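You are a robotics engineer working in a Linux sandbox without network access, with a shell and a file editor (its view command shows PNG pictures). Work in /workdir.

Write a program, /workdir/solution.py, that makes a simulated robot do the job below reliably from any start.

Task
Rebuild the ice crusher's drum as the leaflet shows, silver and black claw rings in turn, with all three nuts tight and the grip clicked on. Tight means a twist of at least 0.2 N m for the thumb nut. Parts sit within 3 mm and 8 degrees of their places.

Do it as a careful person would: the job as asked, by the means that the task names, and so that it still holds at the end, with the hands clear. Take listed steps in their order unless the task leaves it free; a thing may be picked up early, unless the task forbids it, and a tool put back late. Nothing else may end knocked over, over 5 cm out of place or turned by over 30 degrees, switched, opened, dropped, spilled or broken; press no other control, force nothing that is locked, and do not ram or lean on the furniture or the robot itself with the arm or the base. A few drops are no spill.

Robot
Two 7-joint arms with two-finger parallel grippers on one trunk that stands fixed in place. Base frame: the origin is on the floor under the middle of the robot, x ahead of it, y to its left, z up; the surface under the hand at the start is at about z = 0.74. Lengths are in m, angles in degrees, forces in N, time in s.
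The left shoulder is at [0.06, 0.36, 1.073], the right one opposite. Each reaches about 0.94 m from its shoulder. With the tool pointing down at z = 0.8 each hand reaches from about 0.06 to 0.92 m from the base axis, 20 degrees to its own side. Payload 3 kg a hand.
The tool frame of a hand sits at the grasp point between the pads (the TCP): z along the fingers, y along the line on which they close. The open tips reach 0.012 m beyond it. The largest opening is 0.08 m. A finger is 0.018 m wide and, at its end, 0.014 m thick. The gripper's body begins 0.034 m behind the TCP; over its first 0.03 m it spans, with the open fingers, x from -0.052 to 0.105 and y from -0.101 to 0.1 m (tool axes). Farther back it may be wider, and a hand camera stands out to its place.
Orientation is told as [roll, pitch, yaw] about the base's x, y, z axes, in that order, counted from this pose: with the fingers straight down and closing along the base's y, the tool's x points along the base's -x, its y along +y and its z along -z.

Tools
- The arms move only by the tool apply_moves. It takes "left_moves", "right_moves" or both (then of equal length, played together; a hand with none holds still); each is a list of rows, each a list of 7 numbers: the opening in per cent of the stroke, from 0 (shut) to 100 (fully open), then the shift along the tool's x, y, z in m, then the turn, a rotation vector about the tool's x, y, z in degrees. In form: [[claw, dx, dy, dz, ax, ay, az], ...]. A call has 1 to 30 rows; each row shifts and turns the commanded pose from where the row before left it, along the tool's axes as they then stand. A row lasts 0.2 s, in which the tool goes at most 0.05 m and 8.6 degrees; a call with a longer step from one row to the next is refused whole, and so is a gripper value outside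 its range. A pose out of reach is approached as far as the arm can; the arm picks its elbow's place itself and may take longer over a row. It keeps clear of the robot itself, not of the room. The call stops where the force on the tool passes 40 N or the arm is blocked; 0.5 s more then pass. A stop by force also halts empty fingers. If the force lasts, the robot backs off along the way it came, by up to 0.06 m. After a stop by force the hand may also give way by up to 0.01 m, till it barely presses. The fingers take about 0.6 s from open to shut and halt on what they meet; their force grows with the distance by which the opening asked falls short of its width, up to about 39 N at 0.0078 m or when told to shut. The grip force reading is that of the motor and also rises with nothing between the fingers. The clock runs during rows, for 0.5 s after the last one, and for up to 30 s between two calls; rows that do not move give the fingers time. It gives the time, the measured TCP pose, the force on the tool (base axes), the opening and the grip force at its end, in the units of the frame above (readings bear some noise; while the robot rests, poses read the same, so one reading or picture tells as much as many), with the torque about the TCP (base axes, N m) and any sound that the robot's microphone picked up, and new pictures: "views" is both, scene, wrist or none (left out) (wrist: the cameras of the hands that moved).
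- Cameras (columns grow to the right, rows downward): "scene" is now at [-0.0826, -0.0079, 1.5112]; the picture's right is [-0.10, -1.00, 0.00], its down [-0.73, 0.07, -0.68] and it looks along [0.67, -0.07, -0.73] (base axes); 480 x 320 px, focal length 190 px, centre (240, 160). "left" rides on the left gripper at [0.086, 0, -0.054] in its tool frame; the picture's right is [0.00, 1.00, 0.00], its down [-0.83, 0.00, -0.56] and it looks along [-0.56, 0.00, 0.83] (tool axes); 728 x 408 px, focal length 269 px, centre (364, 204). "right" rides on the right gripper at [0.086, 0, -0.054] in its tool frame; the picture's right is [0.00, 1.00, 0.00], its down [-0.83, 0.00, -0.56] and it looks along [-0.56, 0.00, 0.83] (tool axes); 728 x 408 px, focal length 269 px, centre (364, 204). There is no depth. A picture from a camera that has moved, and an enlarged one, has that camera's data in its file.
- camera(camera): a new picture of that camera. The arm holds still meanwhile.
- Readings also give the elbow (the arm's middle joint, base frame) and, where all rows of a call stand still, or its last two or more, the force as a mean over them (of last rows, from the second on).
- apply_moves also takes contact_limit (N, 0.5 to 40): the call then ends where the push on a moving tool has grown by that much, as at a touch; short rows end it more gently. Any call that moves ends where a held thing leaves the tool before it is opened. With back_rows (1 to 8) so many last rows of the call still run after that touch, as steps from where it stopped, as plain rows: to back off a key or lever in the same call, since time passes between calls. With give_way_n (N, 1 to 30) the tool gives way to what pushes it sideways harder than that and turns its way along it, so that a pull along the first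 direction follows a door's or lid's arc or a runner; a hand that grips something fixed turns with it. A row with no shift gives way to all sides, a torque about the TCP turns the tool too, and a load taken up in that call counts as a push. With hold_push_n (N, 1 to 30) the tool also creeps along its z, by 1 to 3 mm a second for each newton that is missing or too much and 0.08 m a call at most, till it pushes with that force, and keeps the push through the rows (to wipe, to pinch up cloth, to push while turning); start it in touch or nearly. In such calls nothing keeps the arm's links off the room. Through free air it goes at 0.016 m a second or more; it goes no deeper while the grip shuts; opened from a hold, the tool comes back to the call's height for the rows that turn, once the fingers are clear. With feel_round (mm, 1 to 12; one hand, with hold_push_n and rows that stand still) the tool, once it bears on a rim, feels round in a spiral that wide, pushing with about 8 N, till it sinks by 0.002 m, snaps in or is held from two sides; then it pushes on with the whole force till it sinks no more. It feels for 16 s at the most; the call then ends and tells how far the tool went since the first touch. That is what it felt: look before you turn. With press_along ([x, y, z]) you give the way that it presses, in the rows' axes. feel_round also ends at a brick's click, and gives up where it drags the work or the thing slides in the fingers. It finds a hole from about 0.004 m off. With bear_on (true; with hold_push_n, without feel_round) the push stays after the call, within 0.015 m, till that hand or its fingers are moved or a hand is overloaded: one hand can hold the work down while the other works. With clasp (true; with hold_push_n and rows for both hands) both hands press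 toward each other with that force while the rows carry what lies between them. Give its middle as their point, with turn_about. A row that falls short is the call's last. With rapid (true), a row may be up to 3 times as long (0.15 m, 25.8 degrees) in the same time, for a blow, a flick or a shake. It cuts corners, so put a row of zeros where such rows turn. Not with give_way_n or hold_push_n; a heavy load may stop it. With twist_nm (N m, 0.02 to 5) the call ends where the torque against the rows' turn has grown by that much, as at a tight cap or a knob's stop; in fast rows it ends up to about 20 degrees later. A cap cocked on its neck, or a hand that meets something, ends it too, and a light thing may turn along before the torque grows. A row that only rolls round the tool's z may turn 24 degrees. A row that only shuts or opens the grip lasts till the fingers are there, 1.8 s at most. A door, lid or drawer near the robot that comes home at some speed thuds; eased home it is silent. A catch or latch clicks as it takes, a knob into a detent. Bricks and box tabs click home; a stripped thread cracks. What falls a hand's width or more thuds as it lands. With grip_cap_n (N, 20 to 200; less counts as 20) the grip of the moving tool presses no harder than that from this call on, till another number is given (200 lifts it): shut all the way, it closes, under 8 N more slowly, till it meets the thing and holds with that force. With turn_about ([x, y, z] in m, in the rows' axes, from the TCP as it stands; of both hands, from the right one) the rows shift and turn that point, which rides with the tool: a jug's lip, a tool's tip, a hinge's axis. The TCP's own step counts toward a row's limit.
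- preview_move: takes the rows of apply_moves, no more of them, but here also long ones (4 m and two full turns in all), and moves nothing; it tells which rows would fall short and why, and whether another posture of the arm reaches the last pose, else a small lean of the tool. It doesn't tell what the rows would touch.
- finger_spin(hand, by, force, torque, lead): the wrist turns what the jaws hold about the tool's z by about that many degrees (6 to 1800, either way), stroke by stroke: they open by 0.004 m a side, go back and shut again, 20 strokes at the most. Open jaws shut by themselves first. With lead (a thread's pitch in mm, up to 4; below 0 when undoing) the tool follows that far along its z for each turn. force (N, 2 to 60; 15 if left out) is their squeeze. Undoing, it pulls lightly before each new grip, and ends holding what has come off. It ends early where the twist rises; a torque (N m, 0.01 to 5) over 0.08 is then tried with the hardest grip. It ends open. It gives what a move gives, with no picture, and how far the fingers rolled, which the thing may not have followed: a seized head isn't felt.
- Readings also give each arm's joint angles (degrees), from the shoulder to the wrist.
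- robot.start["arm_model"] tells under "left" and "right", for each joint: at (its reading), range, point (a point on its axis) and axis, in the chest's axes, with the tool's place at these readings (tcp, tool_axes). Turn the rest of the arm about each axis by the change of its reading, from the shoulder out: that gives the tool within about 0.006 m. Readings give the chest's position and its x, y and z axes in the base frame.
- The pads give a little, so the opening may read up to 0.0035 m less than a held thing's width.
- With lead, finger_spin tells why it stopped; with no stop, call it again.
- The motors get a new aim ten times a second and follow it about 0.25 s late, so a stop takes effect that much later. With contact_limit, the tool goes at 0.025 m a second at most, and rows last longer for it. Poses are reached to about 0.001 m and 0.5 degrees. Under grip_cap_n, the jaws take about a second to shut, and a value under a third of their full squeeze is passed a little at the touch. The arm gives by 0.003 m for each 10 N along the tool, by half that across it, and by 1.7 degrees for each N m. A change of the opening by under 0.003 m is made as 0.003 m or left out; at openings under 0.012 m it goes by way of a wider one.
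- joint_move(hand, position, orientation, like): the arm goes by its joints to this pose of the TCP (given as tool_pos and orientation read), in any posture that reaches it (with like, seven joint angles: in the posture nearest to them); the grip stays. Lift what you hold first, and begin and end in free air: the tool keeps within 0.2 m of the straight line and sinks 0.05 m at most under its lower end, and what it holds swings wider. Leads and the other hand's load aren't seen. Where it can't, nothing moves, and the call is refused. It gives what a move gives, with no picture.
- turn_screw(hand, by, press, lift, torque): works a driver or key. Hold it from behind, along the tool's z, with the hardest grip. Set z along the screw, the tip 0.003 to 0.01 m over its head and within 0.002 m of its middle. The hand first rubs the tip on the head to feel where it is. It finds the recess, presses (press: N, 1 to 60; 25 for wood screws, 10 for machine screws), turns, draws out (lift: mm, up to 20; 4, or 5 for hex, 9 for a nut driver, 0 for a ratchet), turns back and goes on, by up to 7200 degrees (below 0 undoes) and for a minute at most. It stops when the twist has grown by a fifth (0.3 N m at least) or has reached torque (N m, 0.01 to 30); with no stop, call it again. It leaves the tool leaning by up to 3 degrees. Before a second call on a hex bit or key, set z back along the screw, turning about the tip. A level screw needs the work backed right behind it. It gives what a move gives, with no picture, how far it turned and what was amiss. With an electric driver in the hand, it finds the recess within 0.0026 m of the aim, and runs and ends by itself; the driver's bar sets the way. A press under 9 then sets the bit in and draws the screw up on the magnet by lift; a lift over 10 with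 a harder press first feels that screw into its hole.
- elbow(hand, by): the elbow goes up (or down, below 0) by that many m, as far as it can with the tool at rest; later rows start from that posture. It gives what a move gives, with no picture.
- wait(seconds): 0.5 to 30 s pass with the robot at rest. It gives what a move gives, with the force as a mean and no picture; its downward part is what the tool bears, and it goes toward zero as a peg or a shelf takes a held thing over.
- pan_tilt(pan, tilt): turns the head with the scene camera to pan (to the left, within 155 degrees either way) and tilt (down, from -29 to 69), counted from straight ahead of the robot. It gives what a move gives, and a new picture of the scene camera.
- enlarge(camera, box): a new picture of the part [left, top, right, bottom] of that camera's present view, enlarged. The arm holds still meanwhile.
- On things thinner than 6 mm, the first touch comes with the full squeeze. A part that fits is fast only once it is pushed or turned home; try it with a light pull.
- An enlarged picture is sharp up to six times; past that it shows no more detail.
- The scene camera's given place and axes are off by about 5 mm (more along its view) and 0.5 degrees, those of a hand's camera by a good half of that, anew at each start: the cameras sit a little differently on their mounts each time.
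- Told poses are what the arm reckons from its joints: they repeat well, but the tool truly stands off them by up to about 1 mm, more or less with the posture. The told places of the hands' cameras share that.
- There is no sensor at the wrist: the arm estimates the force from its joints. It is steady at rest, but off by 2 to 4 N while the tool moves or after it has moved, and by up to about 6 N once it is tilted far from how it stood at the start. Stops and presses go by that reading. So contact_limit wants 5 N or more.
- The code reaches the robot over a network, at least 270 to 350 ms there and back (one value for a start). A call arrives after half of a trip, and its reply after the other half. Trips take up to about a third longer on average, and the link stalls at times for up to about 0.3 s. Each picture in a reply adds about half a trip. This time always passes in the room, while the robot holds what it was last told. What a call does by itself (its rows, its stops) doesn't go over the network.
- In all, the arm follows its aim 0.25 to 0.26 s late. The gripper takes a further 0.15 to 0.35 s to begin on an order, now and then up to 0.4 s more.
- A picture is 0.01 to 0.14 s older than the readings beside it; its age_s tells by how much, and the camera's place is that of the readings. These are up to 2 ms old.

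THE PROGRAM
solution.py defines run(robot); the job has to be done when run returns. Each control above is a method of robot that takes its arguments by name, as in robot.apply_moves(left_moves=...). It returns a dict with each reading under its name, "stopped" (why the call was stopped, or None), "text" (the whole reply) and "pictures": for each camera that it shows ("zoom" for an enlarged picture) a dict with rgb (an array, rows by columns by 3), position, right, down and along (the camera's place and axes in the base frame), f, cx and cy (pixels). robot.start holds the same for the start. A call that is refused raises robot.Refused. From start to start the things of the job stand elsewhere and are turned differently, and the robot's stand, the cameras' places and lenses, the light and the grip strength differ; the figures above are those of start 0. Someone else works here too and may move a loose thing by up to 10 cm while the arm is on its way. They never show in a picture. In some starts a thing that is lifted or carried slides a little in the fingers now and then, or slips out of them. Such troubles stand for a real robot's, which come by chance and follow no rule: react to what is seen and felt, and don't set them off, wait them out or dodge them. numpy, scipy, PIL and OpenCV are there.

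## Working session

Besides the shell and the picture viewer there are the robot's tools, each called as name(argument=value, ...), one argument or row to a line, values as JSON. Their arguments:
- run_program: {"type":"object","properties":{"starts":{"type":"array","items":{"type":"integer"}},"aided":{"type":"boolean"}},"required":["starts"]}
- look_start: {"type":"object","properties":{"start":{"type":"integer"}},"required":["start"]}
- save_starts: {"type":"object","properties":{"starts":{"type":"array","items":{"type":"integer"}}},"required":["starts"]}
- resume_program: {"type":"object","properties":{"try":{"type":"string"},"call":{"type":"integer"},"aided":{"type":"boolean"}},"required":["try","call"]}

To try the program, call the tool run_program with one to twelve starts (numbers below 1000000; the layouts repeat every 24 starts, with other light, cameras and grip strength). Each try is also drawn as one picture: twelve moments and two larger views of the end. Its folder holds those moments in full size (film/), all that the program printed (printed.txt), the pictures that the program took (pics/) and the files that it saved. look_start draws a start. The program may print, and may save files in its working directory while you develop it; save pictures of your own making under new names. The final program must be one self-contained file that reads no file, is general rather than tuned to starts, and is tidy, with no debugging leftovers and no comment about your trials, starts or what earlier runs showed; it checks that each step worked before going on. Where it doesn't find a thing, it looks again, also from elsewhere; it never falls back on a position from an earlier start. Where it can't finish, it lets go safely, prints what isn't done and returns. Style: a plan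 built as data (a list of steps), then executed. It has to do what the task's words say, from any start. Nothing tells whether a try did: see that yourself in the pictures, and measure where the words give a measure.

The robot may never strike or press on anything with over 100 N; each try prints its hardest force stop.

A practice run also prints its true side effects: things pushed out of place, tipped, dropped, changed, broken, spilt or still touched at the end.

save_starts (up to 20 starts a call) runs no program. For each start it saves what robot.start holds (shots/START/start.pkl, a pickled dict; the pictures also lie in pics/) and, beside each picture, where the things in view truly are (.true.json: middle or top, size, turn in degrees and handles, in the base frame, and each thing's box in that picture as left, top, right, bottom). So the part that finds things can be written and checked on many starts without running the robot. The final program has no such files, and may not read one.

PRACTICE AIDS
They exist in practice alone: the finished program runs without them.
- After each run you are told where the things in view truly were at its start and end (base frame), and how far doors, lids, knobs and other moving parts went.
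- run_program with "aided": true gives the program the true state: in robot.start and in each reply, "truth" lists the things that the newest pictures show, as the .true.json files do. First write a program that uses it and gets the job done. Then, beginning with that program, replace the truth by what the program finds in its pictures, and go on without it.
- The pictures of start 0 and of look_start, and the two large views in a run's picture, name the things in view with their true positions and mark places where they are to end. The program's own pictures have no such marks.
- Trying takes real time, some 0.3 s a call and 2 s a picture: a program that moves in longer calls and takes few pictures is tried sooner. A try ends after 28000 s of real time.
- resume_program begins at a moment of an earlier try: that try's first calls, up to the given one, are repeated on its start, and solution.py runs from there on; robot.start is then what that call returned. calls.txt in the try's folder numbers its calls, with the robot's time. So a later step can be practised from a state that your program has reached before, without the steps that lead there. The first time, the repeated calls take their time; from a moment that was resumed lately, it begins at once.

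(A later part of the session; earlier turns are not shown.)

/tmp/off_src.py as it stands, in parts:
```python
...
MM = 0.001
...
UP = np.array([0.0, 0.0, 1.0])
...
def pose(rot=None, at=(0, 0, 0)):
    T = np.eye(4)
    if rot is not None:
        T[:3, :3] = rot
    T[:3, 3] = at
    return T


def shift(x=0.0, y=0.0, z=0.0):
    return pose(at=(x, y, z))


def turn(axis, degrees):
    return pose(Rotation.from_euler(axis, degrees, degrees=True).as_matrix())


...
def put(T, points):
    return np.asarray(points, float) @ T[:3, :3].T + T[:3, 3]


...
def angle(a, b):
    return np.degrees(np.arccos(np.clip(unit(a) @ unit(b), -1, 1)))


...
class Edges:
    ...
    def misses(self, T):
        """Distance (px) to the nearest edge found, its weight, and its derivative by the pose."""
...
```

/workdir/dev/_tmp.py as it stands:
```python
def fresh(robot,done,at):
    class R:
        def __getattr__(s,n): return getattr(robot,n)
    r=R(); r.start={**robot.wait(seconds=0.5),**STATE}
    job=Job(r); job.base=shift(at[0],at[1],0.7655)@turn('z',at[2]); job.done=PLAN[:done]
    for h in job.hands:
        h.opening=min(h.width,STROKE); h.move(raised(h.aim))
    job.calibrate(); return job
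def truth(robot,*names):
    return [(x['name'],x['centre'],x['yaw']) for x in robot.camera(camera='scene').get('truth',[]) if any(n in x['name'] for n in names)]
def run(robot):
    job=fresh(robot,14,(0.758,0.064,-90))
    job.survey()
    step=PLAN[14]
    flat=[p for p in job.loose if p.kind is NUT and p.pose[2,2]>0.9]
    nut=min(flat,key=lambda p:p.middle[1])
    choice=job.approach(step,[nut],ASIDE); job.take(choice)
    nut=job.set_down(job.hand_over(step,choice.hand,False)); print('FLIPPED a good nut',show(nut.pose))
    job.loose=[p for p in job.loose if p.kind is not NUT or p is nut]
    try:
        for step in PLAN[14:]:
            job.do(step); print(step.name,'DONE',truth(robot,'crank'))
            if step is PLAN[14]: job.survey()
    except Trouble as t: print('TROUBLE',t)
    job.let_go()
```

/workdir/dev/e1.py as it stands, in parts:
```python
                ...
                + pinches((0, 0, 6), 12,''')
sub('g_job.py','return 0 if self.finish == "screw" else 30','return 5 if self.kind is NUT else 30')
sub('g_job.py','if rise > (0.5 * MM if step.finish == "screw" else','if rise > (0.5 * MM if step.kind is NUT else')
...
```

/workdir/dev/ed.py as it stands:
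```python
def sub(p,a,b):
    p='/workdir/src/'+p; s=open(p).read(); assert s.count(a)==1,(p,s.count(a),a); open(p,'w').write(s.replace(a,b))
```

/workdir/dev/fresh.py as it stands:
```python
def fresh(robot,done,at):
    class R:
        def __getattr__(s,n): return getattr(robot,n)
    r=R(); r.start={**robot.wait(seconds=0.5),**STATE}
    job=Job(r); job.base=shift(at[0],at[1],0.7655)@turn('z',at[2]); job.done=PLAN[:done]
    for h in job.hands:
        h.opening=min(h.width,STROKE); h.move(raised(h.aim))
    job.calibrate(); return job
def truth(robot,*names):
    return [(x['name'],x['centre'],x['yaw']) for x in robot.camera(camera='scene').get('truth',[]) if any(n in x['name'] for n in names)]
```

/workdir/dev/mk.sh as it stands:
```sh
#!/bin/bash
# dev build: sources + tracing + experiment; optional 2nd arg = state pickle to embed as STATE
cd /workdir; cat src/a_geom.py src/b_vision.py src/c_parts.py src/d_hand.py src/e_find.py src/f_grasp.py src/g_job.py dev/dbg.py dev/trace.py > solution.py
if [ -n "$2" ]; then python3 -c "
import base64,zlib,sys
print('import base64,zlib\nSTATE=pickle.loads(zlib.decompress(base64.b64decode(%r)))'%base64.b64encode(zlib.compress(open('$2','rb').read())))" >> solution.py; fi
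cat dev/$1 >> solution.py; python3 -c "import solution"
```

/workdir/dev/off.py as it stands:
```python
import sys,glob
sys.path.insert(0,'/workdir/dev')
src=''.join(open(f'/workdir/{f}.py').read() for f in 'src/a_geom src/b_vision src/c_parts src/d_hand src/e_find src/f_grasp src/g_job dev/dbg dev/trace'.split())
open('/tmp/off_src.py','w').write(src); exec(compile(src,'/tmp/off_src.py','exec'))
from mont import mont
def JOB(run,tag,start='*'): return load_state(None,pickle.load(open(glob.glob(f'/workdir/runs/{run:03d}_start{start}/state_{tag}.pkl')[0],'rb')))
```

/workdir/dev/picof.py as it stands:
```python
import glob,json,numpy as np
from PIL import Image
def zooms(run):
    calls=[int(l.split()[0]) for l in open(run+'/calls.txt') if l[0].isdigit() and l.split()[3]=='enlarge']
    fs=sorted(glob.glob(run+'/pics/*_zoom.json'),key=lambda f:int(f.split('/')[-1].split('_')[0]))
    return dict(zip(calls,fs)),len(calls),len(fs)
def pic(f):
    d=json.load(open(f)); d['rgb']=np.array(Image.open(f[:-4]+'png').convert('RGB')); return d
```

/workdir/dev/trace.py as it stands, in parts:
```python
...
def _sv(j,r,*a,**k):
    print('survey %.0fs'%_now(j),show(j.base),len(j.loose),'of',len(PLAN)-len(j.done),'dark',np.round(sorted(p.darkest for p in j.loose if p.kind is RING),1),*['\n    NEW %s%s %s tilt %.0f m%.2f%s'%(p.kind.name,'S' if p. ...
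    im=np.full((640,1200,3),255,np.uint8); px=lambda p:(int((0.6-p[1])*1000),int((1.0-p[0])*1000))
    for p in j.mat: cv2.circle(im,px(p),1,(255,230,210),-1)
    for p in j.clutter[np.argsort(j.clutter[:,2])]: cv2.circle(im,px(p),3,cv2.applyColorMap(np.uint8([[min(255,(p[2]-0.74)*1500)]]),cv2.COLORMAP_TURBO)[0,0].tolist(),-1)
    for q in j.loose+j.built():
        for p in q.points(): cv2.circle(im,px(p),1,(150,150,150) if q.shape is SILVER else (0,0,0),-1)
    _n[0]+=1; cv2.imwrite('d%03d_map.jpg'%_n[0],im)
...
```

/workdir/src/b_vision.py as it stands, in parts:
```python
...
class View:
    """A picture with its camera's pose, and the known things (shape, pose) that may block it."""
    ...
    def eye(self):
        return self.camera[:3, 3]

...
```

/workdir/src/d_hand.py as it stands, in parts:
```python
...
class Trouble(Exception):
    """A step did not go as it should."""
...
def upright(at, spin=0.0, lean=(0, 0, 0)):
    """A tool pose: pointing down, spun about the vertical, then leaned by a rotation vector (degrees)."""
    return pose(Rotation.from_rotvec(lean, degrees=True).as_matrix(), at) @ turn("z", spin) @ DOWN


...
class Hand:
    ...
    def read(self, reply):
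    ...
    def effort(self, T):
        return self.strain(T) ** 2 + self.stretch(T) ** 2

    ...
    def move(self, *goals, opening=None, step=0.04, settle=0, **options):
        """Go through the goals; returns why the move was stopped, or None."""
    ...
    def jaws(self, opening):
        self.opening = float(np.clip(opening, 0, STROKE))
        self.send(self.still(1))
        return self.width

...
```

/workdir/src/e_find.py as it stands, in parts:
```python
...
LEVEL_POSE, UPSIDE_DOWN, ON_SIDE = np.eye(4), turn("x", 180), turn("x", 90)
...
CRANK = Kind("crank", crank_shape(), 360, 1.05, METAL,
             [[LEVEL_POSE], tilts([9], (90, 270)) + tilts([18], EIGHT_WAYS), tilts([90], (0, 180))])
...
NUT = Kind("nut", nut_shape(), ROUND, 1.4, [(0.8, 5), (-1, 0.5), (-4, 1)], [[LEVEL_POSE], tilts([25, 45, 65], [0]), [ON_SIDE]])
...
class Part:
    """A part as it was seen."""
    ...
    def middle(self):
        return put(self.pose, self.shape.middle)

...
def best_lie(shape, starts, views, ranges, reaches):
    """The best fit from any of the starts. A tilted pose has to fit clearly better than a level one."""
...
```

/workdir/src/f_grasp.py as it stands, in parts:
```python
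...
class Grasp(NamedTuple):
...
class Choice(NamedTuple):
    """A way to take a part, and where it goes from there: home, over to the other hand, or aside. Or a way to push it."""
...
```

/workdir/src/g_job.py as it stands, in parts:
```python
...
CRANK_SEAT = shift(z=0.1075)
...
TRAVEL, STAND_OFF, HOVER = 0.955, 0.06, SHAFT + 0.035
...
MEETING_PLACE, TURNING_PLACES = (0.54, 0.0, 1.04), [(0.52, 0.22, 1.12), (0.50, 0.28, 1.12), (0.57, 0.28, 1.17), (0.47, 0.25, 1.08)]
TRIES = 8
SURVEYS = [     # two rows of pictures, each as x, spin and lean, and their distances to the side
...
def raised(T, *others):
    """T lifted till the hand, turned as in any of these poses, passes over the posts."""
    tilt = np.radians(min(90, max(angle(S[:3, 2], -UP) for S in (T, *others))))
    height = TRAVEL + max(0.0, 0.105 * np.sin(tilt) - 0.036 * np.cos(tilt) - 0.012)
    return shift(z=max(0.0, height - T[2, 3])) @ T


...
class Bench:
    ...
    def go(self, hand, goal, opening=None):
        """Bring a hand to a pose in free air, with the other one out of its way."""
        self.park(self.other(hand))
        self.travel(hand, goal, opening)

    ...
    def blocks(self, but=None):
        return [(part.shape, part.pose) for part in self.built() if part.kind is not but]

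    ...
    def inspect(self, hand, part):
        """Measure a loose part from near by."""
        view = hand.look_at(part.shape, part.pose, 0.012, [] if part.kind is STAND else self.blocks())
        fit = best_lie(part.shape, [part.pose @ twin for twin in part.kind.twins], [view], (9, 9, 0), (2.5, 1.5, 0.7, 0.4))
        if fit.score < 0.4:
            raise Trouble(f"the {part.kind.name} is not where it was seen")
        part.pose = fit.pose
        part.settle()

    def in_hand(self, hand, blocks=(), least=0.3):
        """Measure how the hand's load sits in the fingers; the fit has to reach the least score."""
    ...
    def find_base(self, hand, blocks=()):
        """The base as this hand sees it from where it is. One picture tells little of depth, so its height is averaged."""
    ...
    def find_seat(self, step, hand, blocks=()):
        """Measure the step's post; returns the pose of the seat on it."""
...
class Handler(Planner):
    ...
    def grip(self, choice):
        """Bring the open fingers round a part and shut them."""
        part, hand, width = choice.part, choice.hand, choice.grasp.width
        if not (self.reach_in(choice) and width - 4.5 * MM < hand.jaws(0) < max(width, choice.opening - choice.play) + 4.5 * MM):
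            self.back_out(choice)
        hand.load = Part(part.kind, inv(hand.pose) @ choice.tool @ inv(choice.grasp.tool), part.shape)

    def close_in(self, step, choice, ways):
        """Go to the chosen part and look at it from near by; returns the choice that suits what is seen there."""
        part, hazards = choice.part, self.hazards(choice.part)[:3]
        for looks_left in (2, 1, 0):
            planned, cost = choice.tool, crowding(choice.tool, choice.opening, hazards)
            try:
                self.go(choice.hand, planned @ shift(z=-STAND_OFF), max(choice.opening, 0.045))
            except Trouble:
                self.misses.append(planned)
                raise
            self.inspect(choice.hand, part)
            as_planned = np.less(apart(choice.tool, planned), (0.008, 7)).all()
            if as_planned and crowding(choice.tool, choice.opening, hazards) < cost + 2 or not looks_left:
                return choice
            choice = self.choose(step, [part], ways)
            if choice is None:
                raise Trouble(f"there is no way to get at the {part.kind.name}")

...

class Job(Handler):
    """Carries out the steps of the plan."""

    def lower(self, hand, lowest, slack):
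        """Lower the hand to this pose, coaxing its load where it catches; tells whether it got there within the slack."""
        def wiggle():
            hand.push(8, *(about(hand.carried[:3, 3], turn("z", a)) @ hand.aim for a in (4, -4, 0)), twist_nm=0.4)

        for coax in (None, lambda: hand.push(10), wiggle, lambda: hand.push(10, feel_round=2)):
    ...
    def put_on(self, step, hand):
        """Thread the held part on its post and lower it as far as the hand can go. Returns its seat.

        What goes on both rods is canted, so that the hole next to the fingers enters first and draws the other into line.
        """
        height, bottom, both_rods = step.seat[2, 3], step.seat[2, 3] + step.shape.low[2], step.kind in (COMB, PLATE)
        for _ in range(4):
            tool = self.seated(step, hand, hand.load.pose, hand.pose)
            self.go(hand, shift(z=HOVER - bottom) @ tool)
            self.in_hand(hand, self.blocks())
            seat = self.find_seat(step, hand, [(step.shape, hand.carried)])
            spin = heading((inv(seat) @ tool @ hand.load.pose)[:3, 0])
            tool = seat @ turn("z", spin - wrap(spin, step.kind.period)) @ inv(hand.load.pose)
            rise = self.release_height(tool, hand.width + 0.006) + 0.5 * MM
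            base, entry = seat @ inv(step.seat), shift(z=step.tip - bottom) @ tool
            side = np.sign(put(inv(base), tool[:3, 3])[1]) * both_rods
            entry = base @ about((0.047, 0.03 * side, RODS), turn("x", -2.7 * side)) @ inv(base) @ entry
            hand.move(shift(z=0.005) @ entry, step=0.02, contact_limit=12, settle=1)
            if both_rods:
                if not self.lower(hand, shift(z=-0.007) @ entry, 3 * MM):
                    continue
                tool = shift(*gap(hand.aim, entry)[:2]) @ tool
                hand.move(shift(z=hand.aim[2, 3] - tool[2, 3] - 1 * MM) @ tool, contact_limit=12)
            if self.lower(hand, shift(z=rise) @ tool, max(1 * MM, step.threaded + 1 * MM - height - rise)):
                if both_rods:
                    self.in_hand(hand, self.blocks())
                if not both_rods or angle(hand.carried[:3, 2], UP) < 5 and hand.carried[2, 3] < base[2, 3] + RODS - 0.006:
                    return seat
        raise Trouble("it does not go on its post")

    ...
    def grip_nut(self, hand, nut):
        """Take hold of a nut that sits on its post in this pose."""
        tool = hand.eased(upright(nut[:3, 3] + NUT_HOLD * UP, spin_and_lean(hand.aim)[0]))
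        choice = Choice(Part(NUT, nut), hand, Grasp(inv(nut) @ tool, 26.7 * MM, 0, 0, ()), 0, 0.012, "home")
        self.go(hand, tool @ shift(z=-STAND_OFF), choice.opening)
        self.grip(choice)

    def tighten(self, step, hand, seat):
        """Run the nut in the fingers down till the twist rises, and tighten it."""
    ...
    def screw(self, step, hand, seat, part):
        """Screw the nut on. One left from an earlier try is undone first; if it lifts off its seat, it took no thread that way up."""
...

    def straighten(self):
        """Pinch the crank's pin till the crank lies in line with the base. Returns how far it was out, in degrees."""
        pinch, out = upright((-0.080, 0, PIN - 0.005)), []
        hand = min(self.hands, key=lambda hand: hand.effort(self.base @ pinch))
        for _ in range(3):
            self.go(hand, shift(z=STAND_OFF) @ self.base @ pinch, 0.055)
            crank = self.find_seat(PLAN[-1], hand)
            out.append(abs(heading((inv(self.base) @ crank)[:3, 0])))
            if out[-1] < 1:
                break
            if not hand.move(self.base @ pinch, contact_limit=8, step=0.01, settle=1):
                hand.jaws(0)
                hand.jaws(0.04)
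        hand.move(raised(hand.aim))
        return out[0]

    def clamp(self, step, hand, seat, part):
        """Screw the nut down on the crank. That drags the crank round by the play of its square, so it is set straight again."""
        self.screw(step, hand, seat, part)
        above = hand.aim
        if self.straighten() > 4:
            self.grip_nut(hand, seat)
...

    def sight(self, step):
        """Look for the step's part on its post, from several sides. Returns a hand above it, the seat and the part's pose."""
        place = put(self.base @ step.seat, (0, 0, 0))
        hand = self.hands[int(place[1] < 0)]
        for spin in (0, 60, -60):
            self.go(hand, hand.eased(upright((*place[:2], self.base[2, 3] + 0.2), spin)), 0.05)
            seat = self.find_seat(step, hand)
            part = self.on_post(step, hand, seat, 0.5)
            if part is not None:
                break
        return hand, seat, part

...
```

```bash
cd /workdir/dev && sed -n 129,175p ../src/b_vision.py; cat > t54.py <<'EOF'
from off import *
from picof import *
import time
z,a,b=zooms('/workdir/runs/038_start18')
ims=[]
for c in (441,482,526,529):
    v=View(pic(z[c]))
    red=(v.rgb[...,0].astype(int)-v.rgb[...,1]>90); ys,xs=np.nonzero(red)
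    d=v.camera[:3,:3]@np.array([(xs.mean()-v.centre[0])/v.f,(ys.mean()-v.centre[1])/v.f,1]); mid=v.eye+d*(0.7535-v.eye[2])/d[2]
    print(c,np.round(mid*1000))
    for name,t in (('flat',LEVEL_POSE),('20',turn('y',-20)),('30',turn('y',-30)),('42',turn('y',-42)),('55',turn('y',-55)),('70',turn('y',-70))):
        T=shift(*mid)@t@shift(z=-0.006); t0=time.time()
        f=best_lie(NUT.shape,[T],[v],(9,9,0),(2.5,1.5,0.7,0.4)); print('   ',name,'%.2f'%f.score,np.round(put(f.pose,NUT.shape.middle)*1000),'tilt %.0f'%angle(f.pose[:3,2],UP),'%.1fs'%(time.time()-t0))
EOF
python3 t54.py
```

```text
def aligned(shape, T, views, ranges, blocks=(), step=1.0):
    """T shifted, by up to the ranges (mm) along the outer axes, to where the views show its edges best."""
    axes = [np.linspace(-r, r, 2 * int(np.ceil(r / step)) + 1) for r in ranges]
    shifts = np.stack(np.meshgrid(*axes), -1).reshape(-1, 3) * MM
    merit = -0.02 * ((shifts / (np.array(ranges) * MM + 1e-9)) ** 2).sum(1)
    for view in views:
        edges = Edges(shape, T, view, 0, blocks, 90)
        if len(edges.pixels):
            middle = put(T, shape.middle)
            moves = view.project(middle + shifts) - view.project(middle)
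            field = sample(view.grain(max(0.5, round(step * MM * edges.scale) / 2)), edges.pixels[:, None] + moves)
            nx, ny = edges.normals.T[..., None]
            merit += (field[..., 0] * (nx * nx - ny * ny) + field[..., 1] * 2 * nx * ny).mean(0) / len(views)
    return shift(*shifts[merit.argmax()]) @ T


class Fit:
    """A shape's pose fitted to views.

    score is the share of its shown edges that the pictures bear out, with the weakest direction counting half.
    """

    def __init__(self, shape, start, views, doubt, reaches=(3.0, 1.5, 0.7, 0.4), blocks=(), prior=None, most=500):
        self.shape, self.pose, self.views = shape, start.copy(), views
        prior = start if prior is None else prior
        pull = np.diag(1 / np.asarray(doubt) ** 2) if np.ndim(doubt) == 1 else np.linalg.inv(doubt)
        self.information = pull
        for reach in reaches:
            self.edges = [Edges(shape, self.pose, view, reach * MM, blocks, most) for view in views]
            for shrink in (1.0, 0.8, 0.6, 0.5, 0.4):
                matrix, push = pull.copy(), pull @ gap(prior, self.pose)
                for edges in self.edges:
                    miss, weight, slope = edges.misses(self.pose)
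                    band = max(reach * MM * edges.scale * shrink, 1.2)
                    weight = weight * np.clip(1 - (miss / band) ** 2, 0, 1) ** 2 / (band * 0.6) ** 2
                    weight *= min(1.0, 150 / max(len(miss), 1))
                    matrix += slope.T @ (slope * weight[:, None])
                    push += slope.T @ (weight * miss)
                self.pose = nudged(self.pose, np.linalg.solve(matrix, push))
                self.information = matrix
        hits = np.concatenate([np.abs(e.misses(self.pose)[0]) < max(1.0, 0.22 * MM * e.scale) for e in self.edges])
        across = (np.vstack([e.normals for e in self.edges]) @ ngon(1, 16)[:8].T) ** 4
        shares = across[hits].sum(0) / np.maximum(across.sum(0), 6)
        self.score = (shares.mean() + shares.min()) / 2
        self.seen = max(e.seen for e in self.edges)
441 [563. -89. 754.]
    flat 0.29 [561. -89. 754.] tilt 7 0.1s
    20 0.32 [562. -89. 754.] tilt 15 0.0s
    30 0.42 [560. -89. 753.] tilt 39 0.0s
    42 0.37 [559. -89. 754.] tilt 39 0.0s
    55 0.40 [563. -89. 753.] tilt 57 0.0s
    70 0.35 [562. -89. 754.] tilt 64 0.0s
482 [564. -89. 754.]
    flat 0.24 [560. -89. 754.] tilt 0 0.1s
    20 0.26 [564. -89. 754.] tilt 16 0.0s
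    30 0.36 [560. -89. 754.] tilt 39 0.0s
    42 0.39 [560. -89. 754.] tilt 39 0.0s
    55 0.40 [558. -90. 755.] tilt 47 0.0s
    70 0.30 [564. -89. 754.] tilt 65 0.0s
526 [557. -86. 754.]
    flat 0.28 [559. -86. 754.] tilt 0 0.1s
    20 0.31 [558. -86. 753.] tilt 30 0.0s
    30 0.38 [557. -86. 753.] tilt 36 0.0s
    42 0.49 [557. -86. 754.] tilt 39 0.0s
    55 0.27 [559. -86. 754.] tilt 54 0.0s
    70 0.24 [562. -85. 754.] tilt 68 0.0s
529 [557. -86. 754.]
    flat 0.22 [558. -87. 754.] tilt 0 0.1s
    20 0.31 [558. -86. 753.] tilt 28 0.0s
    30 0.37 [557. -86. 753.] tilt 39 0.0s
    42 0.48 [557. -86. 754.] tilt 39 0.0s
    55 0.54 [557. -86. 755.] tilt 40 0.0s
    70 0.23 [560. -86. 754.] tilt 65 0.0s
```

```bash
cd /workdir/dev && cat > _e.py <<'EOF'
from ed import sub
sub('g_job.py','TRIES = 8','TRIES = 12')
sub('g_job.py','''        if fit.score < 0.4:
            raise Trouble(f"the {part.kind.name} is not where it was seen")''','''        if fit.score < (0.4 if len(self.misses) < 2 else 0.3):
            raise Trouble(f"the {part.kind.name} is not where it was seen")''')
sub('g_job.py','''max(choice.opening, 0.045))
            except Trouble:
                self.misses.append(planned)
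                raise
            self.inspect(choice.hand, part)
''','''max(choice.opening, 0.045))
                self.inspect(choice.hand, part)
            except Trouble:
                self.misses.append(planned)
                raise
''')
sub('g_job.py','''            self.in_hand(hand, self.blocks())
            seat = self.find_seat(step, hand, [(step.shape, hand.carried)])
''','''            self.in_hand(hand, self.blocks())
            if step.kind is NUT and not spins_true(hand.load):
                raise Trouble("the nut has slid off the middle of the fingers")
            seat = self.find_seat(step, hand, [(step.shape, hand.carried)])
''')
sub('g_job.py','''class Job(Handler):''','''def spins_true(nut):
    """Whether a nut, given in the tool's frame, sits well enough on the tool's axis to be spun about it."""
    return np.linalg.norm(nut.middle[:2]) < 3 * MM and nut.middle[2] < 13 * MM and angle(nut.pose[:3, 2], -UP) < 9


class Job(Handler):''')
s=open('../src/g_job.py').read()
a=s.index('    def straighten(self'); b=s.index('    def sight(self')
s=s[:a]+'''    def straighten(self):
        """Pinch the crank's pin where it belongs, which brings the crank into line with the base."""
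        pinch = Grasp(upright((-0.080, 0, 0.0245)), 8 * MM, 0, 0, ())
        tool = self.base @ CRANK_SEAT @ pinch.tool
        hand = min(self.hands, key=lambda hand: hand.effort(tool))
        self.go(hand, shift(z=STAND_OFF) @ tool, 0.055)
        self.grip(Choice(Part(CRANK, self.find_base(hand) @ CRANK_SEAT), hand, pinch, 0, 0.047, "home"))
        hand.jaws(0.04)
        hand.move(raised(hand.aim))

    def clamp(self, step, hand, seat, part):
        """Screw the nut down on the crank. That drags the crank round by the play of its square, the second time far less."""
        self.screw(step, hand, seat, part)
        above = hand.aim
        self.straighten()
        self.grip_nut(hand, seat)
        self.tighten(step, hand, seat)
        self.straighten()
        self.go(hand, above)

'''+s[b:]
open('../src/g_job.py','w').write(s)
EOF
python3 _e.py; cd ..; grep -a -h -B3 -A0 -E "on post at (99|10[0-2]|13[0-3])" runs/029*/printed.txt runs/030*/printed.txt | grep -a inhand | head -5; python3 - <<'EOF'
import re,glob
rows=[]
for f in glob.glob('/workdir/runs/0[23]*_start*/printed.txt'):
    L=open(f,errors='ignore').read().split('\n')
    for i,l in enumerate(L):
        if re.search(r'nut: (left|right) home',l):
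            for m in L[i+1:i+4]:
                if 'inhand' in m and '[' in m:
                    v=[float(x) for x in m.split('[')[1].split(']')[0].split()]; rows.append(v); break
import numpy as np
r=np.array(rows); print(len(r)); print(np.round(np.sort(np.hypot(r[:,0],r[:,1]))[-25:],1)); print(np.round(np.sort(np.abs(r[:,2]))[-8:],1)); print(np.round(np.sort(np.hypot(r[:,3],r[:,4]))[-8:],1))
EOF
```

```text
  inhand 0.87 [ 1.04  0.55 -0.39  0.24 -0.13 -0.21] w 26.7
  inhand 0.91 [-0.96  0.07 -1.03 -0.11 -0.23 -0.07] w 27.2
  inhand 0.80 [-1.13 -0.67 -1.18  0.31 -0.37  0.83] w 25.6
  inhand 0.93 [-1.99  0.37 -0.24  0.14 -0.01 -0.45] w 27.5
  inhand 0.78 [-0.51  0.08  0.38 -0.05 -0.23 -0.46] w 26.0
63
[1.1 1.2 1.2 1.2 1.3 1.3 1.3 1.3 1.3 1.4 1.4 1.4 1.5 1.5 1.7 1.7 1.9 1.9
 2.  2.1 2.1 2.2 2.3 2.4 2.6]
[0.5 0.5 0.6 0.6 0.7 1.2 2.4 3.4]
[0.5 0.5 0.6 0.8 0.9 0.9 1.5 2.5]
```

save_starts(
  starts=[23],
)

```text
shots/23: start.pkl, pics/000_scene.true.json, pics/000_right.true.json, pics/000_left.true.json
```

```bash
cd /workdir; wc -l src/*.py solution.py; cat dev/final.sh; cat dev/rc.sh
```

```text
   225 src/a_geom.py
   173 src/b_vision.py
    71 src/c_parts.py
    51 src/c_parts_dev.py
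   295 src/d_hand.py
   368 src/e_find.py
   101 src/f_grasp.py
   898 src/g_job.py
    13 src/h_run.py
  2143 solution.py
  4338 total
#!/bin/bash
cd /workdir; cat src/{a_geom,b_vision,c_parts,d_hand,e_find,f_grasp,g_job,h_run}.py > solution.py; python3 -c "import solution"; python3 dev/unused.py; wc -l solution.py; md5sum solution.py
#!/bin/bash
# rc.sh exp.py START : dev build for resuming a clean run; exp gets fresh(robot, done, (x, y, yaw)) -> Job
cd /workdir; python3 - <<P
import pickle
s=pickle.load(open('shots/$2/start.pkl','rb'))
pickle.dump({'arm_model':s['arm_model'],'chest position':s['chest position'],'pictures':{k:dict(f=p['f'],cx=p['cx'],cy=p['cy'],rgb=p['rgb']*0) for k,p in s['pictures'].items()}},open('/tmp/st0.pkl','wb'))
P
cat dev/fresh.py dev/$1 > dev/_tmp.py; dev/mk.sh _tmp.py /tmp/st0.pkl
```

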